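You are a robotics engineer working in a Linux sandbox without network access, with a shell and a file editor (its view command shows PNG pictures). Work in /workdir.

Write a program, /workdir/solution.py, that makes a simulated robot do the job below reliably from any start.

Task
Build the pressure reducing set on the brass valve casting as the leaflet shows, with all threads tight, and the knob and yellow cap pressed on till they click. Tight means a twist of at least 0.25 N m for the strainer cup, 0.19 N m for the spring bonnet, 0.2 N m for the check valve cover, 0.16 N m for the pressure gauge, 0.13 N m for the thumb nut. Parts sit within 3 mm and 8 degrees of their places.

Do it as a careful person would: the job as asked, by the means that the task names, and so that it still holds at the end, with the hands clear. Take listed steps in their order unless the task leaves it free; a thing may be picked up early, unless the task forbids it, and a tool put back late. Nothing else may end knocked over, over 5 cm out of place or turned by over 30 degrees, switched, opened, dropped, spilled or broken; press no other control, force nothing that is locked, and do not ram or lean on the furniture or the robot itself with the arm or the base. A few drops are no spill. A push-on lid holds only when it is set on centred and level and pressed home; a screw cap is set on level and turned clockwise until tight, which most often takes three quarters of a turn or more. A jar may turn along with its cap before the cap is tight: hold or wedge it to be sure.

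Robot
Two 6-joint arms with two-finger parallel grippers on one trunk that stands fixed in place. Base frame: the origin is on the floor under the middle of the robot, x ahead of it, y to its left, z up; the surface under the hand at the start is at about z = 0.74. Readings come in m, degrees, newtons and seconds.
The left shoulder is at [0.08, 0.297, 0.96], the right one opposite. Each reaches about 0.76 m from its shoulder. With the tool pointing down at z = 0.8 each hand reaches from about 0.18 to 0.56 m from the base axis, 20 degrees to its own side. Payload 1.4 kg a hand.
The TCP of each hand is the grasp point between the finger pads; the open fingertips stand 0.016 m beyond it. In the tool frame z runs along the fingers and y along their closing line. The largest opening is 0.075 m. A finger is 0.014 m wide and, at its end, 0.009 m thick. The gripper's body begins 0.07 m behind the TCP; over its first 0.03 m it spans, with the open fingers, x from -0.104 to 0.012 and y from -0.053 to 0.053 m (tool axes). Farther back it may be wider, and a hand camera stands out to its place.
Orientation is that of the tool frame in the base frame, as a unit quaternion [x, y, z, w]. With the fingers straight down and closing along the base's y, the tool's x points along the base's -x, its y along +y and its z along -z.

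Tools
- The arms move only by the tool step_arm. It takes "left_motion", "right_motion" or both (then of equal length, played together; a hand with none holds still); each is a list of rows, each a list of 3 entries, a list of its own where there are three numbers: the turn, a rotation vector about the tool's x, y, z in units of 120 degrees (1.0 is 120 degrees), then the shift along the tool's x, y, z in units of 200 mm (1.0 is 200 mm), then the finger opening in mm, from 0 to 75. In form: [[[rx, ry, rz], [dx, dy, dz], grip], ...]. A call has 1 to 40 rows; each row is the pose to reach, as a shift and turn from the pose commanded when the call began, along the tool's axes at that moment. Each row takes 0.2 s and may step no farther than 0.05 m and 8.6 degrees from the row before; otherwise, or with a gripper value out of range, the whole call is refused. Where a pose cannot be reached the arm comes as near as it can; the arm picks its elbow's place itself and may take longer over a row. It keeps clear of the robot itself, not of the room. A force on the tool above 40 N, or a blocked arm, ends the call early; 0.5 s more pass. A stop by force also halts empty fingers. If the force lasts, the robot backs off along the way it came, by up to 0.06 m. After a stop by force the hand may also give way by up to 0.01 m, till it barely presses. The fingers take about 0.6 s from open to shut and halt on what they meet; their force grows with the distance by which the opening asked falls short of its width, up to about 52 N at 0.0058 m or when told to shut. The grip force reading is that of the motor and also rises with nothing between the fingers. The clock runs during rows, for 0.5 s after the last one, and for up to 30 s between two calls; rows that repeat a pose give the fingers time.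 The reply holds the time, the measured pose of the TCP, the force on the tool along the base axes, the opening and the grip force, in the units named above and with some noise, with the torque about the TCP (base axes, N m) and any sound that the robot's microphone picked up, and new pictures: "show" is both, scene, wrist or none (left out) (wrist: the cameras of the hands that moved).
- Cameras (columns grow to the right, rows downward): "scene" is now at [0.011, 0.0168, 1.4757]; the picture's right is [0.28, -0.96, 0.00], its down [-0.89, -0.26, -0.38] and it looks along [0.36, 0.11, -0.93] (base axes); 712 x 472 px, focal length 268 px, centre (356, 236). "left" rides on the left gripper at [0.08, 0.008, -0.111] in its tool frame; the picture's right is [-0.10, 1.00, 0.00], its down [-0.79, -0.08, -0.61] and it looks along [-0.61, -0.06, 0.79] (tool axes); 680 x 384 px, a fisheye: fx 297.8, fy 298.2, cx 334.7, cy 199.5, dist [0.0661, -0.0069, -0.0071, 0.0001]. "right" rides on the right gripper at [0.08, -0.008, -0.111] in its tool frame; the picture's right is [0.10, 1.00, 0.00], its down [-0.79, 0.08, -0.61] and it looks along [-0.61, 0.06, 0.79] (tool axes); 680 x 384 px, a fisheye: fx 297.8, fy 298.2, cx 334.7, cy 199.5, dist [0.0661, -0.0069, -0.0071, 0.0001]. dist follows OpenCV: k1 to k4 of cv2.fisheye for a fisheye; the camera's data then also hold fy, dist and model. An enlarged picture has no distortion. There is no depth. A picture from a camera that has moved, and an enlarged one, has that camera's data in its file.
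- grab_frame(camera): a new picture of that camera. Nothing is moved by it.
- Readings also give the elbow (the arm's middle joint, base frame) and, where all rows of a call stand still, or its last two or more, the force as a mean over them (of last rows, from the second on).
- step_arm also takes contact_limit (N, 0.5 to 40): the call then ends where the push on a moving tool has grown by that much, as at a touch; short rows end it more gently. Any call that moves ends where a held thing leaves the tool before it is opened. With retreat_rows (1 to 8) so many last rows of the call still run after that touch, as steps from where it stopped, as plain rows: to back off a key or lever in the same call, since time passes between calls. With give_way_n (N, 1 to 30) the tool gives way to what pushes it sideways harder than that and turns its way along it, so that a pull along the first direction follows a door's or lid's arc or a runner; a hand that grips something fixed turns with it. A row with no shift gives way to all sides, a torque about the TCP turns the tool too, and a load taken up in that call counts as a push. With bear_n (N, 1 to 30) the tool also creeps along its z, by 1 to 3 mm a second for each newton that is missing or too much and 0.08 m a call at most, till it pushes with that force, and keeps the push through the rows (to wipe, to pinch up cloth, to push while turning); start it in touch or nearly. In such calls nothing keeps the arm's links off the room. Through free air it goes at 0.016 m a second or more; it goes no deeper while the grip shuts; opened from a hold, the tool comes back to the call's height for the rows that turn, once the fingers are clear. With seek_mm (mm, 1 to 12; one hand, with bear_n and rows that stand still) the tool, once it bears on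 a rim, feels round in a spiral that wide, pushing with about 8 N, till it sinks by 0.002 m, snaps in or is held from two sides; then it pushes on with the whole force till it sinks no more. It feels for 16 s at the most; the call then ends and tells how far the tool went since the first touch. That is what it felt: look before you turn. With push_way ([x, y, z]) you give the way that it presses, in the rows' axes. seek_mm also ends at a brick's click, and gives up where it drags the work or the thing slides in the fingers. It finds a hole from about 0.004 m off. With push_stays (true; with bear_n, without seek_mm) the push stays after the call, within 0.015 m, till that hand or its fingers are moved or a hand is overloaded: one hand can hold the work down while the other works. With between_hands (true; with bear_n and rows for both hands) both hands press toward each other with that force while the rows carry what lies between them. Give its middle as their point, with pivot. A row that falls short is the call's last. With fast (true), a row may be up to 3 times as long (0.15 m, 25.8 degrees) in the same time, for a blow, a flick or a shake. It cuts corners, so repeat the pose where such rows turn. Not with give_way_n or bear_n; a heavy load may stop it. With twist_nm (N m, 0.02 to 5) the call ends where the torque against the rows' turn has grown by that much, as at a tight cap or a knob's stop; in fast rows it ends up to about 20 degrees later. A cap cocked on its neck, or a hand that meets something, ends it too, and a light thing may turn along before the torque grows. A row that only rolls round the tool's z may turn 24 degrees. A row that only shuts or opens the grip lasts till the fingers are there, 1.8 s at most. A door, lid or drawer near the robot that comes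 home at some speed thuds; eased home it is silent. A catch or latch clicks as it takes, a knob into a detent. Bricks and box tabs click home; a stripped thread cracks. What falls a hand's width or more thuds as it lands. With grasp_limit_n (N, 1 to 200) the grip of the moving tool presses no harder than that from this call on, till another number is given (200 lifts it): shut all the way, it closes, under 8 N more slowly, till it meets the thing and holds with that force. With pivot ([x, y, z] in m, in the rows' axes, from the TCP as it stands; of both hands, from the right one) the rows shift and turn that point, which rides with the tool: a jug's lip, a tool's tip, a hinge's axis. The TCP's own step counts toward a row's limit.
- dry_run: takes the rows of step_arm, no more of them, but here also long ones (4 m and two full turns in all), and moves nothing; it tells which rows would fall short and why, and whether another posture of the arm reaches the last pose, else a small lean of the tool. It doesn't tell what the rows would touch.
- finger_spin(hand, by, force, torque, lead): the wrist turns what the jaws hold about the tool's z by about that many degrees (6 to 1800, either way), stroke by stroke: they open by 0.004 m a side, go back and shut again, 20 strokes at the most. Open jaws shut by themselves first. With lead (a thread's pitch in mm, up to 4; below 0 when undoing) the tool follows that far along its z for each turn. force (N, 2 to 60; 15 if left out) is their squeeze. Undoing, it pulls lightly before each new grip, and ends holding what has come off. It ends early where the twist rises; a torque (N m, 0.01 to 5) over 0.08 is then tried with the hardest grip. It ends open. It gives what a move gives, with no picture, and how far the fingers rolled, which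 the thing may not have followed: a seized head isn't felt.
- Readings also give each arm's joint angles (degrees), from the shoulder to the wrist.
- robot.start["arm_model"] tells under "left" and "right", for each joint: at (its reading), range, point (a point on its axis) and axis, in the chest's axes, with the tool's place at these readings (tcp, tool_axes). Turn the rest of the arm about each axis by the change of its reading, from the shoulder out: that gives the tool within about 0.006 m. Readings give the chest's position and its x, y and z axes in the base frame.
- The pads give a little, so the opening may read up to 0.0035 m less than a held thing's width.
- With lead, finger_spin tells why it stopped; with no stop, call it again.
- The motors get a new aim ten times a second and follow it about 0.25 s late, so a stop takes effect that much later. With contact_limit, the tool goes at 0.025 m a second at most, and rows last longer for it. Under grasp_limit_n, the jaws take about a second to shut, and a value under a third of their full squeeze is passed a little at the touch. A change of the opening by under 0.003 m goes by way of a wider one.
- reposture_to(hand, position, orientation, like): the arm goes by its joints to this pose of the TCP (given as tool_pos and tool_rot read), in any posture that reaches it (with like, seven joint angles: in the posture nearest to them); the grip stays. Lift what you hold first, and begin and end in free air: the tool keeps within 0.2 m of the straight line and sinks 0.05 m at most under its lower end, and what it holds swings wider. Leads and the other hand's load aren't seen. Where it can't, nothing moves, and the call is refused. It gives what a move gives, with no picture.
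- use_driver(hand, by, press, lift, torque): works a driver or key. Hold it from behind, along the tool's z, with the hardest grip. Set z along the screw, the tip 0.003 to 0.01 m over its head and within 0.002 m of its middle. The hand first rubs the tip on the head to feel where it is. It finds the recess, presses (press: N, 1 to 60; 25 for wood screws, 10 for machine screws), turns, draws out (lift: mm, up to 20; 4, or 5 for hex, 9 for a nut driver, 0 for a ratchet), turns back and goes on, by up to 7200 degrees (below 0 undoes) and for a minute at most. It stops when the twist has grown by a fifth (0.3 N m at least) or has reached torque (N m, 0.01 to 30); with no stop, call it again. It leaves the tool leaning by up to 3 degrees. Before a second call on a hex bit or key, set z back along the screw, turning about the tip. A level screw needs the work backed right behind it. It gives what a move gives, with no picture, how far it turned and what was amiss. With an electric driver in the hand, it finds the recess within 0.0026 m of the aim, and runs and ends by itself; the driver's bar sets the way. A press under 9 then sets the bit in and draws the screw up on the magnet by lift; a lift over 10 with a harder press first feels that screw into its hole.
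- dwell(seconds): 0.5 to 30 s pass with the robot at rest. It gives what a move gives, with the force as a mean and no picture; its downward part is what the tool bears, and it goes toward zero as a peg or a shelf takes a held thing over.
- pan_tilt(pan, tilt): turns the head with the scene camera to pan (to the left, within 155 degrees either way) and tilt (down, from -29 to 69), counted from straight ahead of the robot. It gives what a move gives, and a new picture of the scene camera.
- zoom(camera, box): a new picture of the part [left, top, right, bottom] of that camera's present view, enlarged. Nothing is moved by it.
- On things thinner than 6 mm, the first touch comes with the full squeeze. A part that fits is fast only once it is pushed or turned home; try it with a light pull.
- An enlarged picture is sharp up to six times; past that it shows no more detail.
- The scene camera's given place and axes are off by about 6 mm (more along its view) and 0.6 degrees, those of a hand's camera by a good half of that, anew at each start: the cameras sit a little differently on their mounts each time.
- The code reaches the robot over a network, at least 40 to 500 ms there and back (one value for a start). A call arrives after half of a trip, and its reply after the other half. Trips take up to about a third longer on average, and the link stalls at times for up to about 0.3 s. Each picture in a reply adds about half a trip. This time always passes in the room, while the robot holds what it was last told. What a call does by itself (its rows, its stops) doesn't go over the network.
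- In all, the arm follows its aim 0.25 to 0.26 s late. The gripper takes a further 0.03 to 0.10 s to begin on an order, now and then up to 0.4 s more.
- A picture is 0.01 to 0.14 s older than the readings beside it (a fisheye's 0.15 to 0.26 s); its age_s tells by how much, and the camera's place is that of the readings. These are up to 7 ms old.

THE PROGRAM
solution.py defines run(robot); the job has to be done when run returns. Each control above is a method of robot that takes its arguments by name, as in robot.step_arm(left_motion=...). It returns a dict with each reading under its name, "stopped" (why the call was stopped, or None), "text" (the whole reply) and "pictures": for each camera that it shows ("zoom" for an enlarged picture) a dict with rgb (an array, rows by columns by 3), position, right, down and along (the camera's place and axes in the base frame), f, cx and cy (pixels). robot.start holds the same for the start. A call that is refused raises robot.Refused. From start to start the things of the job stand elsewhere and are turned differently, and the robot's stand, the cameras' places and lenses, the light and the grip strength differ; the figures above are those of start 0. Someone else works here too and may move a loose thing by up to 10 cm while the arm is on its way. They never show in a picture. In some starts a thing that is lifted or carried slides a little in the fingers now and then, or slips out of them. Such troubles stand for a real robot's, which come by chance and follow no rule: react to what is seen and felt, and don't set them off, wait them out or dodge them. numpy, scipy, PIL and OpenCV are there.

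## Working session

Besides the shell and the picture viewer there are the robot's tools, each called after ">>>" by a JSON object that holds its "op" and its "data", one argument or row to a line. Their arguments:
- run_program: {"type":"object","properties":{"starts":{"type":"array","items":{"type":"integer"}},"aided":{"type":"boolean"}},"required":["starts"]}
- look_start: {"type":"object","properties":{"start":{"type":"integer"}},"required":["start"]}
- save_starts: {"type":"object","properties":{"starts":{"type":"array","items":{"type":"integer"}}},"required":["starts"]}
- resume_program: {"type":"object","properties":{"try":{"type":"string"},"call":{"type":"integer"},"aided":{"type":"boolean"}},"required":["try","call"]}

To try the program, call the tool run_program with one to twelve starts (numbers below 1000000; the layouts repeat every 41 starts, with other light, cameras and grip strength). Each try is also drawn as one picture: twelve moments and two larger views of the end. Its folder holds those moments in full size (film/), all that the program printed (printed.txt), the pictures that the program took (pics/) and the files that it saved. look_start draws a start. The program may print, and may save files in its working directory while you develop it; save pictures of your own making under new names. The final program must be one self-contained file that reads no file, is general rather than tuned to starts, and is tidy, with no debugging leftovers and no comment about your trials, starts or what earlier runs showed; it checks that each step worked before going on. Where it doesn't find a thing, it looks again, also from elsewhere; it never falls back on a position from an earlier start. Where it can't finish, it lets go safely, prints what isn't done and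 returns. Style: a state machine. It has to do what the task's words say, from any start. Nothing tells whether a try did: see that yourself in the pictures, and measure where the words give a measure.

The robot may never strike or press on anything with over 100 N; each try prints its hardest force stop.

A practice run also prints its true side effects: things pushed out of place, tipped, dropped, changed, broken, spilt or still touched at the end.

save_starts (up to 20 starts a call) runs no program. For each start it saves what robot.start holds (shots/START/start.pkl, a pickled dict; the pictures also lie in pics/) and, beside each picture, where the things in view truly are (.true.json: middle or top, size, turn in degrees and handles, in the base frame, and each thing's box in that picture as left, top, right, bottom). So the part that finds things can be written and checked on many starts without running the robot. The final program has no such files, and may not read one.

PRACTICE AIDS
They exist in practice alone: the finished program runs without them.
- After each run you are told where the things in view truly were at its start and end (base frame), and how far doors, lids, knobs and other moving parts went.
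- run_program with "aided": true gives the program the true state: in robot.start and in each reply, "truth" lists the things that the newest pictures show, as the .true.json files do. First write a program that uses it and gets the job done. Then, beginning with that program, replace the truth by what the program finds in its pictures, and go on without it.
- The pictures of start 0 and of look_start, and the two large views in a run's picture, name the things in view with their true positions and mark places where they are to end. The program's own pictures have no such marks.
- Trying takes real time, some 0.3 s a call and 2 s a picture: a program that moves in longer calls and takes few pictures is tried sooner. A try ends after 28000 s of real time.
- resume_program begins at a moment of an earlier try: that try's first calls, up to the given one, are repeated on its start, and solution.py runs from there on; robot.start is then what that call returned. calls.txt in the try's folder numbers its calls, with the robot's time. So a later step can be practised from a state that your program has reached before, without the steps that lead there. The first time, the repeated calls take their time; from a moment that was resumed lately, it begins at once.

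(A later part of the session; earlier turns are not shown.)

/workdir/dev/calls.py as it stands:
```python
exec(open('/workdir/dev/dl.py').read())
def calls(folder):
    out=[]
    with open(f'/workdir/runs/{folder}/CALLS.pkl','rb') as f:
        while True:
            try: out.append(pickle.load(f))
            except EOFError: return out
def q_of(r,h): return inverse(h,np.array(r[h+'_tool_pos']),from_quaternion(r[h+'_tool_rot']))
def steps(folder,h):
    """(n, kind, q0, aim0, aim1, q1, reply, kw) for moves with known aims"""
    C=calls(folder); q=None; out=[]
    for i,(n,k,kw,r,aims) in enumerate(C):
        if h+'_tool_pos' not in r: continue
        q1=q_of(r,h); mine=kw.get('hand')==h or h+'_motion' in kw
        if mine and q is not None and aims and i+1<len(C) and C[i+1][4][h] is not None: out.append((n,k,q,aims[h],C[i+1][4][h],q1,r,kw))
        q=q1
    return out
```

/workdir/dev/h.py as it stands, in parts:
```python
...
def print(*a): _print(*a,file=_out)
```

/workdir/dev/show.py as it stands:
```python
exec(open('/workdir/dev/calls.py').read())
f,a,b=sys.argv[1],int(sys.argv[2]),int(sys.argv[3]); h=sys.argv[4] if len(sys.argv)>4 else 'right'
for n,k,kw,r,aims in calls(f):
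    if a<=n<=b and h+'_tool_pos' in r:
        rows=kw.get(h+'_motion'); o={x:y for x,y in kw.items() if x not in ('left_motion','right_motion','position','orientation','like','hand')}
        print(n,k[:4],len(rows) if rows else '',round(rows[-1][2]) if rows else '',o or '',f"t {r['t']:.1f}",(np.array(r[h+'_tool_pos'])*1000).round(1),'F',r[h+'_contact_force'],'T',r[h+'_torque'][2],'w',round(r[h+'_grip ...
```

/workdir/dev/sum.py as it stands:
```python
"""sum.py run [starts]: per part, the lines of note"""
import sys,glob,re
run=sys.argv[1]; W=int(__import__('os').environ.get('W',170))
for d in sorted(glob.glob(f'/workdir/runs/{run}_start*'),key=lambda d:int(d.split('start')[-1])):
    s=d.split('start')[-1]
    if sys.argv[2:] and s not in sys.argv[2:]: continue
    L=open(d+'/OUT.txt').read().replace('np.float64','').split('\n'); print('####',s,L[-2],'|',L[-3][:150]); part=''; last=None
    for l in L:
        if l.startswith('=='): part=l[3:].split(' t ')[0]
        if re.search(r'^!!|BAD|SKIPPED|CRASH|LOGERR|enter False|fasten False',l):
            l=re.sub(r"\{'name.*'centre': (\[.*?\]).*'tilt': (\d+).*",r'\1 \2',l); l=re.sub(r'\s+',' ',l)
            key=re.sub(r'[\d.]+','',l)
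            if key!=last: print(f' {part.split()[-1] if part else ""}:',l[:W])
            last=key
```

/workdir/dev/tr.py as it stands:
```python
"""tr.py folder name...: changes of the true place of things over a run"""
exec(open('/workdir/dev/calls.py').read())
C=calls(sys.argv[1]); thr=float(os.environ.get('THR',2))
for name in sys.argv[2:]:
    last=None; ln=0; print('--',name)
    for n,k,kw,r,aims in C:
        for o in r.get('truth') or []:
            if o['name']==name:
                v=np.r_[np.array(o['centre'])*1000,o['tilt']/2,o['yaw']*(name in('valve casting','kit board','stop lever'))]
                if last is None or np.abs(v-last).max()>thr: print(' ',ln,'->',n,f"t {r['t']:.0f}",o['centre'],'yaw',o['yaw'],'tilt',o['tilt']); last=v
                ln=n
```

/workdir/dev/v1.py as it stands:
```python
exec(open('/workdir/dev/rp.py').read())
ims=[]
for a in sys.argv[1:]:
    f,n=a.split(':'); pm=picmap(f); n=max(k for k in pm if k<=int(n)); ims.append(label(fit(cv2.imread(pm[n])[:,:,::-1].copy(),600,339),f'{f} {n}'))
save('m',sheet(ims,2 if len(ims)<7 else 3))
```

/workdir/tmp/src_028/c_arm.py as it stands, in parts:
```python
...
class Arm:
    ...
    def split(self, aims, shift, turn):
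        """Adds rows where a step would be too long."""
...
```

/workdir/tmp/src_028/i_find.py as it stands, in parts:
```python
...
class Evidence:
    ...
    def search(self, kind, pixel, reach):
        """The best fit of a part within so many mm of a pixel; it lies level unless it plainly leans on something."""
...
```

```bash
cd /workdir; W=200 python3 dev/sum.py 028 18; THR=4 python3 dev/tr.py 028_start18 'valve casting' | head -30; grep -E "^==|fasten|yaw" runs/028_start18/OUT.txt | tr -s ' ' | cut -c1-240 | head -12; awk -v p="== stop lever t" 'index($0,p)==1{f=1;next} /^== /{f=0} f' runs/028_start18/OUT.txt | tr -s ' ' | cut -c1-200 | head -12
```

```text
#### 18 END t 2508 cpu 318 | The set is built.
 cup: !! check the casting is not where it was seen t 455 n 298 [0.421, -0.125, 0.816] 0
 spring:  enter False L[ 0.9 0.7 72.4] S[-0.1 0.3 67.1] E[-1.3 2.7 65.7] start 58 n 572
 cover: !! fetch the check valve cover slipped out of the fingers t 1312 n 962 [0.405, 0.025, 0.753] 0
 cover: !! fit there is no room to fit the check valve cover t 1358 n 1002 [0.404, 0.025, 0.781] 0
 cap: !! fetch the fingers did not get down to the test point cap t 1812 n 1393 [0.305, 0.322, 0.748] 0
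 lever: !! fetch the stop lever was handled often, to no avail t 2193 n 1661 [0.351, 0.266, 0.766] 0
 lever: SKIPPED stop lever
-- valve casting
  0 -> 1 t 1 [0.41, -0.181, 0.773] yaw -92.0 tilt 0
  281 -> 282 t 436 [0.384, -0.17, 0.773] yaw -129.0 tilt 0
  1575 -> 1576 t 2071 [0.389, -0.167, 0.773] yaw -130.0 tilt 0
== cup seal t 80
 yaw 55 span -35 90 d 395
== strainer mesh t 157
 yaw 25 span -120 120 d 396
== strainer cup t 234
 yaw 30 span -125 115 d 395
 fasten True 124 239 239 239 187 50 76 -0! [ 17 35 58 64 ]True [ 8.6 -6.7 40.4] F 3
!! check the casting is not where it was seen t 455 n 298 {'name': 'strainer cup', 'centre': [0.421, -0.125, 0.816], 'size': [0.043, 0.043, 0.061], 'yaw': -111.0, 'tilt': 0, 'foot_top_z': [0.786, 0.847]}
 yaw 25 span -120 120 d 401
== reducer cartridge t 496
 yaw -30 span -70 25 d 349
== diaphragm t 574
 look l stop lever mat 1 c0.42 s0.81 [0.74] moved [-3.5 -8.39 0.02] tilt 1 0 n 1596
 pick l stop lever c 3.8 lean 0 at [0.36 0.27] w 17/31.6 ok False t 2097
 look l stop lever mat 1 c0.15 s0.42 [0.74] moved [ 0.03 11.14 -0.01] tilt 1 0 n 1601
 pick l stop lever c 4.0 lean 0 at [0.35 0.26] w 17/31.6 ok False t 2105
 look l stop lever mat 1 c0.33 s0.73 [0.63] moved [ 0.38 -11.38 0.01] tilt 1 0 n 1606
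 pick l stop lever c 3.9 lean 0 at [0.35 0.28] w 17/31.6 ok False t 2113
 look l stop lever mat 1 c0.11 s0.47 [0.68] moved [-0.25 10.48 0.05] tilt 178 0 n 1611
 pick l stop lever c 4.0 lean 0 at [0.35 0.26] w 17/31.6 ok False t 2120
 look l stop lever mat 1 c0.33 s0.72 [0.62] moved [ 0.57 -11.84 -0.04] tilt 1 0 n 1616
 pick l stop lever c 3.6 lean 168 at [0.35 0.28] w 17/31.6 ok False t 2127
 look l stop lever mat 1 c0.05 s0.41 [0.72] moved [-0.83 12.83 0. ] tilt 1 0 n 1621
 pick l stop lever c 7.5 lean 0 at [0.35 0.26] w 17/31.6 ok False t 2135
```

```bash
cd /workdir; python3 dev/show.py 028_start18 262 292 | cut -c1-200; THR=1 python3 dev/tr.py 028_start18 'valve casting' 'stop lever' | head -30; rm -f tmp/m.png; python3 dev/v1.py 028_start18:1596 028_start18:1601 028_start18:1606 028_start18:1600
```

```text
262 repo    t 360.3 [ 407.2 -108.7  851.2] F [3.1, 2.1, -0.6] T 0.0 w 46.8 0.2 roll -110.8  
263 step 1 0  t 361.4 [ 407.8 -107.9  850.9] F [0.5, 1.5, 0.8] T -0.01 w 36.7 56.3 roll -110.8  
264 step 33 0 {'twist_nm': 0.24} t 369.7 [ 411.5 -112.3  852.6] F [6.2, 3.3, -0.3] T 0.06 w 36.7 56.0 roll 115.3  
265 step 1 47  t 371.1 [ 411.5 -111.8  852.4] F [2.7, 1.0, -1.8] T 0.01 w 46.8 0.0 roll 116.1  
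266 step 16 47 {'fast': True} t 375.1 [ 407.8 -107.3  849.5] F [2.6, 2.5, 0.1] T -0.02 w 46.8 0.1 roll -110.5  
267 repo    t 376.0 [ 408.2 -108.   850.6] F [4.7, 5.2, -1.2] T -0.04 w 46.8 0.1 roll -110.6  
268 step 1 0  t 377.5 [ 408.1 -107.5  849.8] F [4.5, 3.5, 0.4] T -0.09 w 36.9 55.4 roll -110.8  
269 step 33 0 {'twist_nm': 0.24} t 389.9 [ 411.9 -111.2  851.3] F [2.2, 1.0, 0.6] T 0.05 w 36.9 56.0 roll 115.3  
270 step 1 47  t 391.1 [ 412.  -111.1  851.2] F [2.8, -0.1, -0.7] T 0.05 w 46.8 0.0 roll 115.9  
271 step 16 47 {'fast': True} t 395.1 [ 407.6 -106.3  849.8] F [2.2, 2.7, -0.1] T -0.04 w 46.8 0.2 roll -110.6  
272 repo    t 396.0 [ 408.3 -108.9  849.1] F [3.8, 3.8, -0.7] T -0.04 w 46.8 0.1 roll -111.0  
273 repo    t 396.9 [ 407.5 -108.2  848.9] F [1.2, 0.4, -0.1] T 0.03 w 46.8 0.0 roll -110.4  
274 step 1 0  t 398.4 [ 408.4 -107.   848.9] F [0.8, 1.2, -0.8] T 0.02 w 36.9 55.3 roll -110.6  
275 step 26 0 {'twist_nm': 0.24} t 405.7 [ 411.6 -110.5  846.8] F [6.4, 2.2, 0.1] T 0.08 w 36.7 55.3 roll 63.9  
276 step 27 0 {'twist_nm': 0.17, 'bear_n': 15.0} t 412.7 [ 411.4 -108.3  846.1] F [-2.8, -3.4, 17.5] T 0.23 w 36.7 54.5 roll 113.6  
277 step 1 47  t 413.8 [ 413.2 -110.1  823.3] F [-0.5, -1.7, 4.6] T 0.1 w 46.9 0.7 roll 115.9  
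278 repo    t 414.7 [ 412.9 -110.3  824.2] F [0.2, -0.2, 1.4] T 0.02 w 46.7 0.1 roll 115.7  
279 step 16 47 {'fast': True} t 418.6 [ 407.4 -108.5  849.6] F [3.1, 2.6, -1.3] T -0.05 w 46.7 0.0 roll -110.8  
280 repo    t 419.5 [ 407.1 -108.   849.4] F [0.0, 0.6, -0.5] T -0.02 w 46.7 0.0 roll -110.8  
281 step 1 0  t 421.0 [ 408.5 -106.5  849.5] F [-1.1, -1.5, 0.0] T 0.02 w 37.1 55.8 roll -110.9  
282 step 40 0 {'twist_nm': 0.17, 'bear_n': 15.0} t 436.0 [ 417.  -111.8  834.9] F [-2.6, -3.4, 15.3] T 0.5 w 37.1 55.6 roll -37.5  
283 repo    t 437.7 [ 417.4 -113.   838.9] F [3.0, 3.0, 2.4] T -0.03 w 37.1 55.9 roll -37.7  
284 step 40 0 {'twist_nm': 0.17, 'bear_n': 15.0} t 438.8 [ 416.1 -112.2  839.4] F [-0.5, -0.7, 0.5] T 0.01 w 37.1 55.5 roll -37.7 stopped in row 3 (right hand): the torque grew by the amount asked; th
285 step 6 0 {'bear_n': 22.5} t 440.6 [ 417.  -111.7  836.3] F [-0.5, 0.1, 13.5] T -0.05 w 37.1 55.6 roll -37.7  
286 step 3 0 {'bear_n': 22.5} t 441.9 [ 417.3 -112.   834.8] F [-4.6, -3.3, 17.2] T 0.17 w 37.1 56.1 roll -37.6  
287 step 3 0 {'bear_n': 22.5} t 443.1 [ 417.5 -112.   834.3] F [-2.6, -2.5, 20.3] T 0.35 w 37.1 56.0 roll -37.5  
288 step 3 0 {'bear_n': 22.5} t 444.4 [ 417.6 -112.3  833.5] F [-4.4, -2.7, 21.5] T 0.58 w 37.1 55.8 roll -37.1  
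289 step 3 0 {'bear_n': 22.5} t 445.7 [ 417.6 -112.5  833.3] F [-1.8, -2.1, 23.9] T 0.64 w 37.1 56.1 roll -36.6  
290 repo    t 446.6 [ 416.8 -112.6  838.4] F [1.2, 0.4, 3.2] T 0.11 w 37.1 56.3 roll -36.9  
291 repo    t 447.5 [ 416.2 -111.9  839.4] F [1.7, 1.0, 0.2] T 0.09 w 37.1 56.2 roll -36.9  
292 step 2 46  t 448.7 [ 416.7 -112.7  839. ] F [0.5, 0.3, -0.4] T 0.01 w 45.9 0.1 roll -36.9  
-- valve casting
  0 -> 1 t 1 [0.41, -0.181, 0.773] yaw -92.0 tilt 0
  268 -> 269 t 390 [0.408, -0.179, 0.773] yaw -95.0 tilt 0
  274 -> 275 t 406 [0.406, -0.178, 0.773] yaw -96.0 tilt 0
  281 -> 282 t 436 [0.384, -0.17, 0.773] yaw -129.0 tilt 0
  1561 -> 1562 t 2043 [0.386, -0.169, 0.773] yaw -129.0 tilt 0
  1566 -> 1567 t 2051 [0.388, -0.168, 0.773] yaw -130.0 tilt 0
  1771 -> 1772 t 2329 [0.39, -0.167, 0.773] yaw -130.0 tilt 0
  1834 -> 1835 t 2485 [0.389, -0.165, 0.773] yaw -132.0 tilt 0
-- stop lever
  0 -> 1 t 1 [0.35, 0.274, 0.766] yaw -90.0 tilt 0
  1394 -> 1395 t 1814 [0.351, 0.266, 0.766] yaw -90.0 tilt 0
```

View /workdir/tmp/m.png

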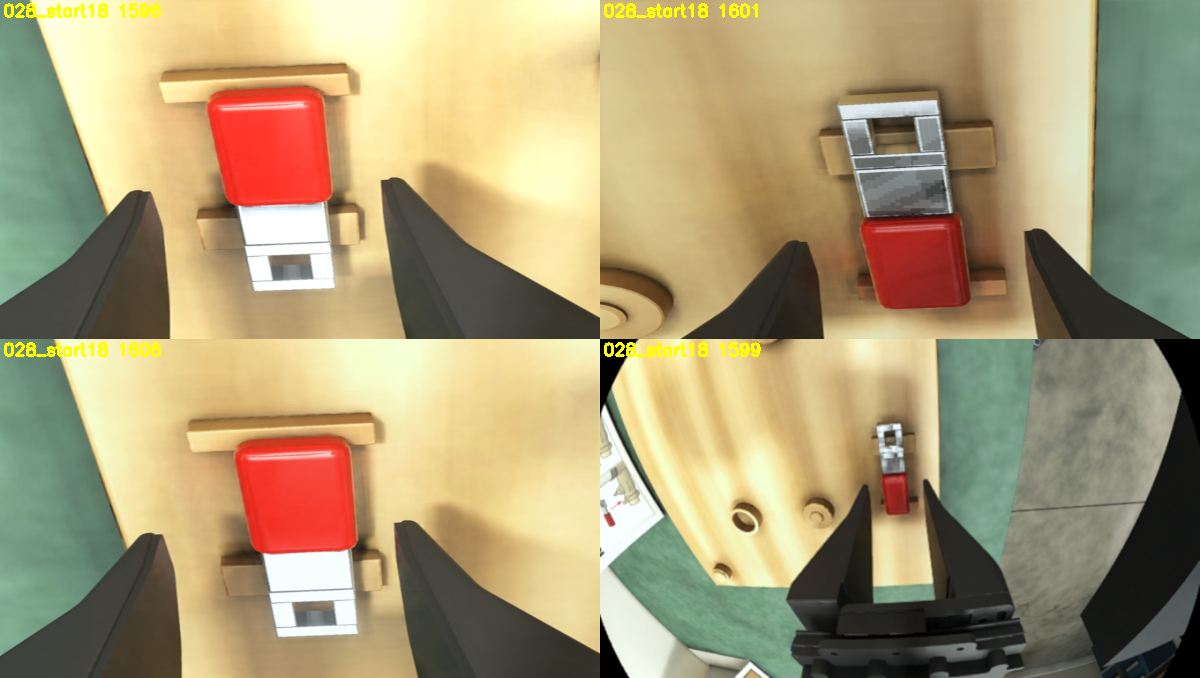

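```bash
cd /workdir; python3 - <<'E'
import glob,re,collections
rows=collections.defaultdict(list)
for d in sorted(glob.glob('runs/02[78]_start*')):
    for l in open(d+'/OUT.txt'):
        if l.startswith('=='): part=l[3:].split(' t ')[0]
        m=re.search(r'fasten True (.*?)\[',l)
        if m: rows[part].append(sum(float(x.strip('!')) for x in m[1].split())-(2160 if 'nut' in part else 1080))
for p,v in rows.items(): print(p,[int(x) for x in sorted(v)])
E
python3 dev/show.py 028_start18 1378 1396 left | grep -v dwel | cut -c1-150; awk -v p="== test point cap t" 'index($0,p)==1{f=1;next} /^== /{f=0} f' runs/028_start18/OUT.txt | tr -s ' ' | cut -c1-200 | head -8; awk -v p="== check valve cover t" 'index($0,p)==1{f=1;next} /^== /{f=0} f' runs/028_start18/OUT.txt | tr -s ' ' | cut -c1-200 | head -30; rm -f tmp/m.png; python3 dev/v1.py 028_start18:1384 028_start18:1386
```

```text
strainer cup [-659, -42, -23, -2, -2, -2, -1, 0, 0, 0, 1, 1, 3, 3, 4, 5, 5, 5, 5, 8, 9, 12, 17, 74]
spring bonnet [-48, -48, -30, -20, -16, -14, -13, -13, -12, -10, -9, -9, -8, -8, -8, -8, -8, -5, -5, -4, -3, 9]
setting knob [-1080, -1080, -1080, -1080, -1080, -1080, -1080, -1080, -1080, -1080, -1080, -1080, -1080, -1080, -1080, -1080, -1080, -1080, -1080, -1080, -1080, -1080]
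check valve cover [-415, -26, -26, -10, -10, -8, -8, -8, -4, -4, -3, 0, 0, 2, 3, 3, 4, 5, 7, 13, 458]
test point cap [-1080, -1080, -1080, -1080, -1080, -1080, -1080, -1080, -1080, -1080, -1080, -1080, -1080, -1080, -1080, -1080, -1080, -1080, -1080]
pressure gauge [-195, -180, -172, -157, -132, -106, -89, -86, -45, -40, -30, -27, -18, -9, -8, -7, -6, -5, -2, -1, 0, 3]
thumb nut [-407, -77, -69, -41, -32, -16, 8, 11, 11, 13, 13, 14, 23, 25, 28, 30, 31, 32, 32, 92]
1380 step 3 32 {'fast': True} t 1799.8 [302.2 308.1 786. ] F [0.2, 1.2, 1.5] T -0.08 w 32.1 0.0 roll 3.7  
1385 repo    t 1804.7 [306.3 319.9 779.3] F [-2.8, -1.2, -0.5] T 0.07 w 32.1 0.1 roll 1.4  
1386 repo    t 1805.6 [307.2 321.3 776. ] F [-0.5, 0.6, 9.2] T 0.04 w 32.1 0.1 roll 1.1  
1387 repo    t 1806.4 [307.1 320.8 776. ] F [-1.4, -0.2, 11.1] T 0.04 w 32.1 0.1 roll 1.2  
1388 repo    t 1807.3 [307.1 320.3 776.1] F [0.7, 1.5, 10.7] T 0.0 w 32.1 0.0 roll 1.2  
1389 repo    t 1808.2 [307.1 320.2 776.1] F [0.4, 1.0, 11.2] T -0.03 w 32.1 0.1 roll 1.2  
1390 repo    t 1809.0 [307.1 320.2 776.1] F [-1.6, 1.4, 12.7] T 0.01 w 32.1 0.0 roll 1.2  
1391 repo    t 1809.9 [307.1 320.2 776.1] F [-1.9, 1.2, 11.8] T 0.01 w 32.1 0.1 roll 1.2  
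1392 repo    t 1810.8 [307.1 320.2 776.1] F [-1.5, 2.1, 11.6] T -0.02 w 32.1 0.0 roll 1.2  
1393 repo    t 1811.6 [307.1 320.2 776. ] F [-0.6, 2.5, 15.7] T -0.01 w 32.1 0.1 roll 1.2  
1394 repo    t 1812.5 [306.7 319.9 776.5] F [1.1, 0.2, 0.4] T -0.01 w 32.5 0.0 roll 1.1  
1395 step 1 40  t 1813.5 [306.8 320.3 776.6] F [0.4, -0.1, -0.7] T 0.0 w 40.3 0.0 roll 1.1  
1396 step 14 40  t 1817.1 [307.8 319.9 930.6] F [-2.8, 0.6, -2.3] T -0.01 w 40.3 0.0 roll 1.3  
 look l test point cap mat 1 c0.97 s0.97 [0.84, 0.53] moved [0.76 0.29 0.01] tilt 0 0 n 1384
!! fetch the fingers did not get down to the test point cap t 1812 n 1393 {'name': 'test point cap', 'centre': [0.305, 0.322, 0.748], 'size': [0.016, 0.016, 0.017], 'yaw': 21.0, 'tilt': 0, 'foot_top_z
Setback in fetch: the fingers did not get down to the test point cap
SURVEY t 1835 missing [] casting [ 386.5 -169.79] -130 sh 0.43 tilted {} mem 361
 look l test point cap mat 1 c1.09 s1.09 [0.84, 0.53] moved [ 0.41 -0.17 0. ] tilt 0 0 n 1424
 closed at [-0.87 0.2 0.33]
 pick l test point cap c 2.6 lean 0 at [0.31 0.32] w 16/13.3 ok True t 1859
 put [ 0.36 -0.03 0.74] q 0
 look r check valve cover mat 1 c0.61 s0.61 [0.8] moved [ 0.25 0.54 -0.01] tilt 0 0 n 952
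 closed at [-0.36 -0.49 -0.58]
!! fetch the check valve cover slipped out of the fingers t 1312 n 962 {'name': 'check valve cover', 'centre': [0.405, 0.025, 0.753], 'size': [0.032, 0.032, 0.027], 'yaw': 113.0, 'tilt': 0, 'foot_top_
Setback in fetch: the check valve cover slipped out of the fingers
SURVEY t 1329 missing [] casting [ 386.75 -169.17] -130 sh 0.43 tilted {} mem 361
 look r check valve cover mat 1 c0.64 s0.64 [0.82] moved [-0.63 -0.13 -0.02] tilt 0 0 n 988
 closed at [-0.69 -1.49 -1.64]
 pick r check valve cover c 1.4 lean 0 at [0.41 0.02] w 33/31.2 ok True t 1358
!! fit there is no room to fit the check valve cover t 1358 n 1002 {'name': 'check valve cover', 'centre': [0.404, 0.025, 0.781], 'size': [0.032, 0.032, 0.027], 'yaw': 113.0, 'tilt': 0, 'foot_top_z': 
Setback in fit: there is no room to fit the check valve cover
 put [ 0.49 -0.3 0.74] q 0
SURVEY t 1387 missing [] casting [ 386.63 -169.13] -129 sh 0.43 tilted {} mem 361
 look r check valve cover mat 1 c0.65 s0.64 [0.78] moved [ 1.92 -1.82 0.01] tilt 0 0 n 1035
 closed at [-1.36 0.12 0.24]
 pick r check valve cover c 0.9 lean 0 at [ 0.49 -0.3 ] w 33/31.3 ok True t 1409
 yaw -85 span -20 5 d 303
 held [0.72] d [ 1.85 0.34 -0. ] axis [0.03 0.33]
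 port mat 1 [0.53] moved [ 1.19 -0.29] 0.1
 enter True L[-0.7 0.1 73.7] S[-0.9 -0.2 69.8] L[-0.1 0.1 63.7] S[ 0.6 -0. 57.9] start 58 n 1067
 fasten True 25 25 25 25 25 25 25 25 25 25 25 25 25 25 25 25 25 25 25 25 25 25 25 25 25 25 25 25 25 25 25 25 25 25 25 25 25 25 25 25 25 25 4! [ 5 10 11 12 8 7 9 4 10 7 12 11 8 12 8 11 11 12 12 12 11 1
 port mat 1 [0.53] moved [-0.98 -0.83] 0.0
 SEEN dz -0.4 tilt 1 sh 0.79 TRUE [0.87 1.3 ] dz 0 tilt 0 t 1797 n 1378
```

View /workdir/tmp/m.png

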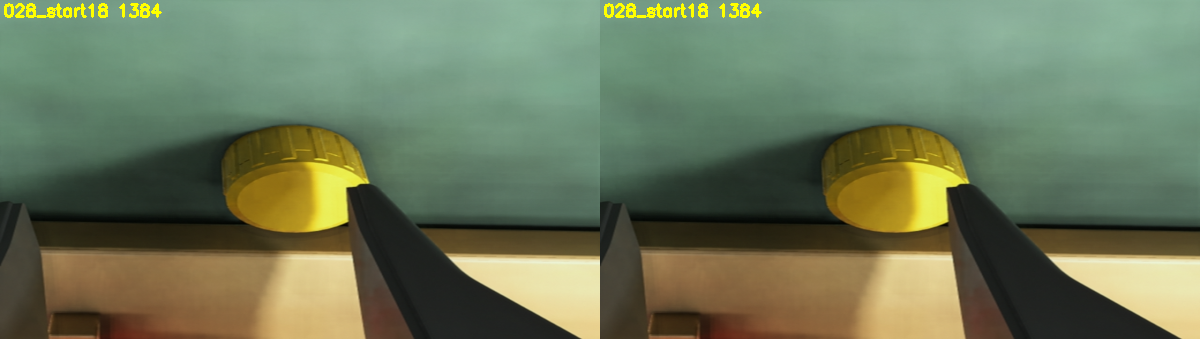

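```bash
cd /workdir; wc -l src/*.py; cat src/c_arm.py
```

```text
   257 src/a_geom.py
   208 src/b_bench.py
   325 src/c_arm.py
   254 src/d_shapes.py
   149 src/e_kit.py
    44 src/f_hand.py
   277 src/g_plan.py
    87 src/h_rig.py
   361 src/i_find.py
   272 src/j_scene.py
   386 src/k_hands.py
   239 src/l_fit.py
   161 src/m_job.py
  3020 total


# ---------------------------------------------------------------- the arms

SIDE = {"left": 1, "right": -1}
SHOULDER_Z, SHOULDER_OUT = 0.96, 0.02
UPPER_ARM, FOREARM, FOREARM_BEND = 0.264, np.hypot(0.245, 0.06), np.arctan2(0.06, 0.245)
WRIST_LINK, HAND_LINK, HAND_OFFSET = 0.0739, 0.1664, 0.044
JOINT_LOW = np.array([-140, -88, 2, -88, -88, -118]) * DEG
JOINT_HIGH = np.array([140, 118, 175, 88, 88, 118]) * DEG
FRICTION_LAG = np.array([0.25, 0.78, 0.60, 0.40, 0.36, 0.38]) * DEG
WEIGHT_LAG = np.array([0, 0.08, -0.2, 0.1, 0, 0]) * DEG
JOINT_PLAY = 0.25 * DEG
OPEN = 75.0


def base_of(hand):
    return np.array([0.06, 0.3 * SIDE[hand], SHOULDER_Z])


def forward(hand, q):
    """The tool's pose at these joint angles, and the places of elbow, wrist and hand."""
    out, side = heading(q[0]), heading(q[0] + np.pi / 2)

    def link(angle):
        return np.sin(angle) * out + np.cos(angle) * UP

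    pitch = q[1] + q[2] + q[3]
    elbow = base_of(hand) + SHOULDER_OUT * out + UPPER_ARM * link(q[1])
    wrist = elbow + FOREARM * link(q[1] + q[2] - FOREARM_BEND)
    centre = wrist + WRIST_LINK * link(pitch)
    z = np.cos(q[4]) * link(pitch) + np.sin(q[4]) * side
    back = link(pitch + np.pi / 2)
    x = np.cos(q[5]) * back + np.sin(q[5]) * cross(z, back)
    return centre + HAND_LINK * z + HAND_OFFSET * x, np.array([x, cross(z, x), z]).T, (elbow, wrist, centre)


def inverse(hand, p, R):
    """Joint angles for tool poses (arrays allowed); NaN where the arm is too short."""
    x, z = R[..., :, 0], R[..., :, 2]
    centre = p - HAND_LINK * z - HAND_OFFSET * x - base_of(hand)
    yaw = np.arctan2(centre[..., 1], centre[..., 0])
    out = np.stack([np.cos(yaw), np.sin(yaw), 0 * yaw], -1)
    pitch = np.arctan2(np.sum(z * out, -1), z[..., 2]) % (2 * np.pi)
    lean = np.arcsin(np.clip(np.sum(z * cross(UP, out), -1), -1, 1))
    back = np.cos(pitch)[..., None] * out - np.sin(pitch)[..., None] * UP
    roll = np.arctan2(np.sum(x * cross(z, back), -1), np.sum(x * back, -1))
    far = norm(centre[..., :2]) - SHOULDER_OUT - WRIST_LINK * np.sin(pitch)
    high = centre[..., 2] - WRIST_LINK * np.cos(pitch)
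    cosine = (far ** 2 + high ** 2 - UPPER_ARM ** 2 - FOREARM ** 2) / (2 * UPPER_ARM * FOREARM)
    bend = np.arccos(np.where(np.abs(cosine) <= 1, cosine, np.nan))
    shoulder = np.arctan2(far, high) - np.arctan2(FOREARM * np.sin(bend), UPPER_ARM + FOREARM * np.cos(bend))
    elbow = bend + FOREARM_BEND
    return np.stack([yaw, shoulder, elbow, pitch - shoulder - elbow, lean, roll], -1)


def joint_room(q):
    """The least angle left to any joint's limit or to the stretched arm; negative beyond."""
    room = np.minimum(np.min(np.minimum(q - JOINT_LOW, JOINT_HIGH - q), -1),
                      (q[..., 2] - FOREARM_BEND - 12 * DEG) / 3)
    return np.where(np.isnan(room), -1.0, room)


class ArmModel:
    """Learns where the hand truly is from what the motors read.

    Its parameters are joint offsets, flex under weight, play, and the mounts of base and hand.
    """

    SIGMA = np.r_[[0.03] * 6, [0.003] * 4, [0.002] * 6, [0.012, 0.012, 0.004], [0.008] * 3,
                  [0.002] * 3, [0.005] * 3]
    PLAY_GUESS = np.array([-0.06, -0.1, -0.08, -0.17, -0.07, -0.05]) * DEG

    def __init__(self, hand):
        self.hand = hand
        self.x = np.zeros(len(self.SIGMA))
        self.x[10:16] = self.PLAY_GUESS
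        self.info = np.diag(self.SIGMA ** -2.0)
        self.nudge = None

    def weight_torques(self, q):
        p, R, (elbow, wrist, centre) = forward(self.hand, q)
        out, shoulder = heading(q[0]), base_of(self.hand)
        masses = [((shoulder + elbow) / 2, 1.2), ((elbow + wrist) / 2, 1.0), (centre, 0.4),
                  (centre + 0.07 * R[:, 2], 0.8)]
        torques = [sum(9.8 * m * (c - joint) @ out for c, m in masses[k:])
                   for k, joint in enumerate((shoulder, elbow, wrist))]
        return np.array(torques + [-0.55 * np.sin(q[4])])

    def predict(self, x, q, play, torques):
        bent = q + x[:6] + x[10:16] * play
        bent[1:5] += x[6:10] * torques
        p, R, _ = forward(self.hand, bent)
        base, tilt = base_of(self.hand), rot(x[19:22])
        return base + x[16:19] + tilt @ (p + R @ x[22:25] - base), tilt @ R @ rot(x[25:28])

    def pose(self, q, play):
        p, R = self.predict(self.x, q, play, self.weight_torques(q))
        if self.nudge is None:
            return p, R
        where, shift, turn = self.nudge
        near = np.exp(-(norm(q - where) / 0.7) ** 2)
        return p + near * shift, rot(near * turn) @ R

    def joints(self, p, R, play):
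        """The motor angles that put the hand truly at this pose."""
        aim_p, aim_R = p, R
        q = inverse(self.hand, p, R)
        for _ in range(4):
            if np.isnan(q).any():
                q = inverse(self.hand, aim_p - 0.03 * unit(at_height(p - base_of(self.hand), 0)), aim_R)
                if np.isnan(q).any():
                    return q
            read_p, read_R, _ = forward(self.hand, q)
            true_p, true_R = self.pose(q, play)
            aim_p, aim_R = read_p + p - true_p, read_R @ true_R.T @ R
            q = inverse(self.hand, aim_p, aim_R)
        return q

    def learn(self, q, play, p, R, covariance):
        """Takes in a measured pose of the hand; covariance is that of its (shift, turn)."""
        torques, old = self.weight_torques(q), self.x

        def miss(x):
            model_p, model_R = self.predict(x, q, play, torques)
            return np.r_[p - model_p, rotvec(R @ model_R.T)]

        scatter = np.diag(np.r_[[0.6 * MM] * 3, [0.1 * DEG] * 3] ** 2)
        whiten = np.linalg.cholesky(np.linalg.inv(covariance + scatter)).T
        prior = np.linalg.cholesky(self.info).T
        self.x, self.info = gauss_newton(lambda x: np.r_[whiten @ miss(x), prior @ (x - old)],
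                                         old, np.full(len(old), 1e-6))
        rest = scatter @ np.linalg.solve(covariance + scatter, miss(self.x))
        self.nudge = (q, rest[:3], rest[3:])


class Arm:
    """One arm, moved in true coordinates.

    The motors' aim is kept as joint angles; it is unknown after a call that the robot steered itself.
    """

    def __init__(self, robot, hand):
        self.robot, self.hand = robot, hand
        self.model = ArmModel(hand)
        self.play = np.zeros(6)
        self.grip, self.clicked = OPEN, False
        self.q = self.aim = None
        self.read(robot.start)
        self.camera = View(robot.start["pictures"][hand])
        p, R, _ = forward(hand, self.q)
        self.mount_p, self.mount_R = R.T @ (self.camera.p - p), R.T @ self.camera.R

    def read(self, reply):
        def value(name):
            return np.array(reply[f"{self.hand}_{name}"], float)

        q = inverse(self.hand, value("tool_pos"), from_quaternion(value("tool_rot")))
        if np.isnan(q).any():
            q = self.q
        if self.q is not None:
            self.play = np.clip(self.play + (q - self.q) / JOINT_PLAY * 2, -1, 1)
        self.q, self.reply = q, reply
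        self.force, self.torque = value("contact_force"), value("torque")
        self.width = float(value("grip_width")) / MM
        self.clicked |= "snap" in str(reply.get("heard"))
        return reply

    @property
    def pose(self):
        return self.model.pose(self.q, self.play)

    def solve(self, p, R):
        q = self.model.joints(p, R, self.play)
        q = self.model.joints(p, R, np.clip(self.play + np.nan_to_num(q - self.q) / JOINT_PLAY * 2, -1, 1))
        if joint_room(q) < 0:
            raise Trouble(f"the {self.hand} arm cannot reach there")
        return q

    def reaches(self, p, R, margin):
        return joint_room(self.model.joints(p, R, np.zeros(6))) > margin

    def solve_near(self, p, R):
        """As solve, but the tool may lean outward to reach farther."""
        side = cross(unit(at_height(p - base_of(self.hand), 0)), UP)
        for lean in np.arange(0, 50, 4) * DEG:
            q = self.model.joints(p, rot(side * lean) @ R, self.play)
            if joint_room(q) >= 0:
                return q
        raise Trouble(f"the {self.hand} arm cannot reach there")

    def rows(self, aims, grips):
        p0, R0, _ = forward(self.hand, self.q if self.aim is None else self.aim)
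        poses = [forward(self.hand, q)[:2] for q in aims]
        return {self.hand + "_motion": [
            [(rotvec(R0.T @ R) / (120 * DEG)).tolist(), (R0.T @ (p - p0) / 0.2).tolist(),
             float(np.clip(grip, 0, OPEN))] for (p, R), grip in zip(poses, grips)]}

    def blocked(self, postures):
        """Asks the robot which of these postures would meet its own body."""
        aims = [*np.linspace(self.q, postures[0], 7)[1:-1], *postures]
        text = self.robot.dry_run(**self.rows(aims, [self.grip] * len(aims)))["text"]
        short = re.search(r"fall short: row ([\d, ]+)", text)
        return np.isin(np.arange(len(postures)) + 6, [int(row) for row in re.findall(r"\d+", short[1] if short else "")])

    def send(self, aims, **options):
        reply = self.read(self.robot.step_arm(**self.rows(aims, [self.grip] * len(aims)), **options))
        self.aim = None if reply["stopped"] or "bear_n" in options else aims[-1]
        return reply

    def stay(self, rows=1, grip=None, **options):
        """Rows that stand still: to work the fingers, or to let the robot press."""
        self.grip = self.grip if grip is None else grip
        aim = self.aim
        reply = self.send([self.q if aim is None else aim] * rows, **options)
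        if aim is None:
            self.aim = None
        return reply

    def twist(self, angle, **options):
        """Adds to the aim a turn about the tool's z, and holds it for a reading."""
        rows = [[[0, 0, angle / (120 * DEG)], [0, 0, 0], self.grip]] * 3
        self.aim = None
        return self.read(self.robot.step_arm(**{self.hand + "_motion": rows}, **options))

    def relax(self):
        """Takes the load off the joints."""
        self.aim_at(self.q)
        self.aim = self.q if self.aim is None else self.aim

    def aim_at(self, aim):
        """Gives the motors an aim near by, whatever their aim was before."""
        p, R, _ = forward(self.hand, aim)
        try:
            reply = self.read(self.robot.reposture_to(
                hand=self.hand, position=p.tolist(), orientation=to_quaternion(R).tolist(),
                like=self.reply[f"{self.hand}_joint angles"]))
        except self.robot.Refused:
            return self.send([aim])
        self.aim = None if reply["stopped"] else aim
        return reply

    def rest(self):
        """Lets the joints creep to a halt."""
        self.read(self.robot.dwell(seconds=0.5))

    def lead(self, path):
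        """Aims that lead a joint path by the friction, so that the joints follow it."""
        aims, last = [], self.q
        lag = np.zeros(6) if self.aim is None else np.clip(self.aim - self.q, -2 * FRICTION_LAG, 2 * FRICTION_LAG)
        softness = (0.25 + 0.9 * np.exp(-norm(path[-1] - self.q) / (1.5 * DEG))) * DEG
        for q in path:
            step = q - last
            lag = lag + (WEIGHT_LAG + np.sign(step) * FRICTION_LAG - lag) * (1 - np.exp(-np.abs(step) / softness))
            aims.append(np.clip(q + lag, JOINT_LOW, JOINT_HIGH))
            last = q
        return aims

    def split(self, aims, shift, turn):
        """Adds rows where a step would be too long."""
        rows, last = [], self.aim
        for q in aims:
            for count in itertools.count(1):
                steps = [last + (q - last) * k / count for k in range(count + 1)]
                poses = [forward(self.hand, s) for s in steps]
                if all(norm(b[0] - a[0]) <= shift and norm(rotvec(b[1] @ a[1].T)) <= turn
                       for a, b in zip(poses, poses[1:])):
                    break
            rows += steps[1:]
            last = q
        return rows

    def play_path(self, path, fast=False, grip=None, **options):
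        """Follows a joint path; gives the last reply, which tells of any stop."""
        if self.aim is None:
            self.relax()
        reach = 2.2 if fast else 1.0
        rows = self.split(self.lead(path), 0.046 * reach, 8.2 * DEG * reach)
        self.grip = self.grip if grip is None else grip
        if fast:
            rows.append(rows[-1])
            options["fast"] = True
        for first in range(0, len(rows), 40):
            reply = self.send(rows[first:first + 40], **options)
            if self.aim is None:
                break
        return reply

    def line(self, p, R, step):
        """The joint path of a straight move."""
        p0, R0 = self.pose
        turn = rotvec(R @ R0.T)
        count = int(max(1, np.ceil(norm(p - p0) / step), np.ceil(norm(turn) / (7 * DEG))))
        return [self.solve(p0 + (p - p0) * k / count, rot(turn * k / count) @ R0) for k in range(1, count + 1)]

    def move(self, p, R, step=0.03, **options):
        return self.play_path(self.line(p, R, step), **options)

    def creep(self, q):
        """A short and exact step."""
        return self.aim_at(self.lead([q])[-1])

    def approach(self, p, R, within):
        """Creeps to a pose in free air; within is how far off it may stay along each axis, in mm."""
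        goal = p
        for count in range(4):
            self.creep(self.solve_near(goal, R))
            miss = p - self.pose[0]
            if norm(miss / within) < MM:
                break
            goal = goal + np.clip(miss, -3 * MM, 3 * MM) / 2 * (count > 0)

    def place_camera(self, view):
        """Gives a picture just taken by this hand's camera its true pose."""
        p, R = self.pose
        return view.posed(p + R @ self.mount_p, R @ forward(self.hand, self.q)[1].T @ view.R)

    def learn(self, guess, view, info):
        """Takes in a picture whose pose was guessed as one thing and found to be another."""
        p, R = self.pose
        turn = view.R @ guess.R.T
        lever = turn @ (p - guess.p)
        carry = np.eye(6)
        carry[:3, 3:] = cross(np.eye(3), lever).T
        self.model.learn(self.q, self.play, view.p + lever, turn @ R, carry @ np.linalg.inv(info) @ carry.T)
```

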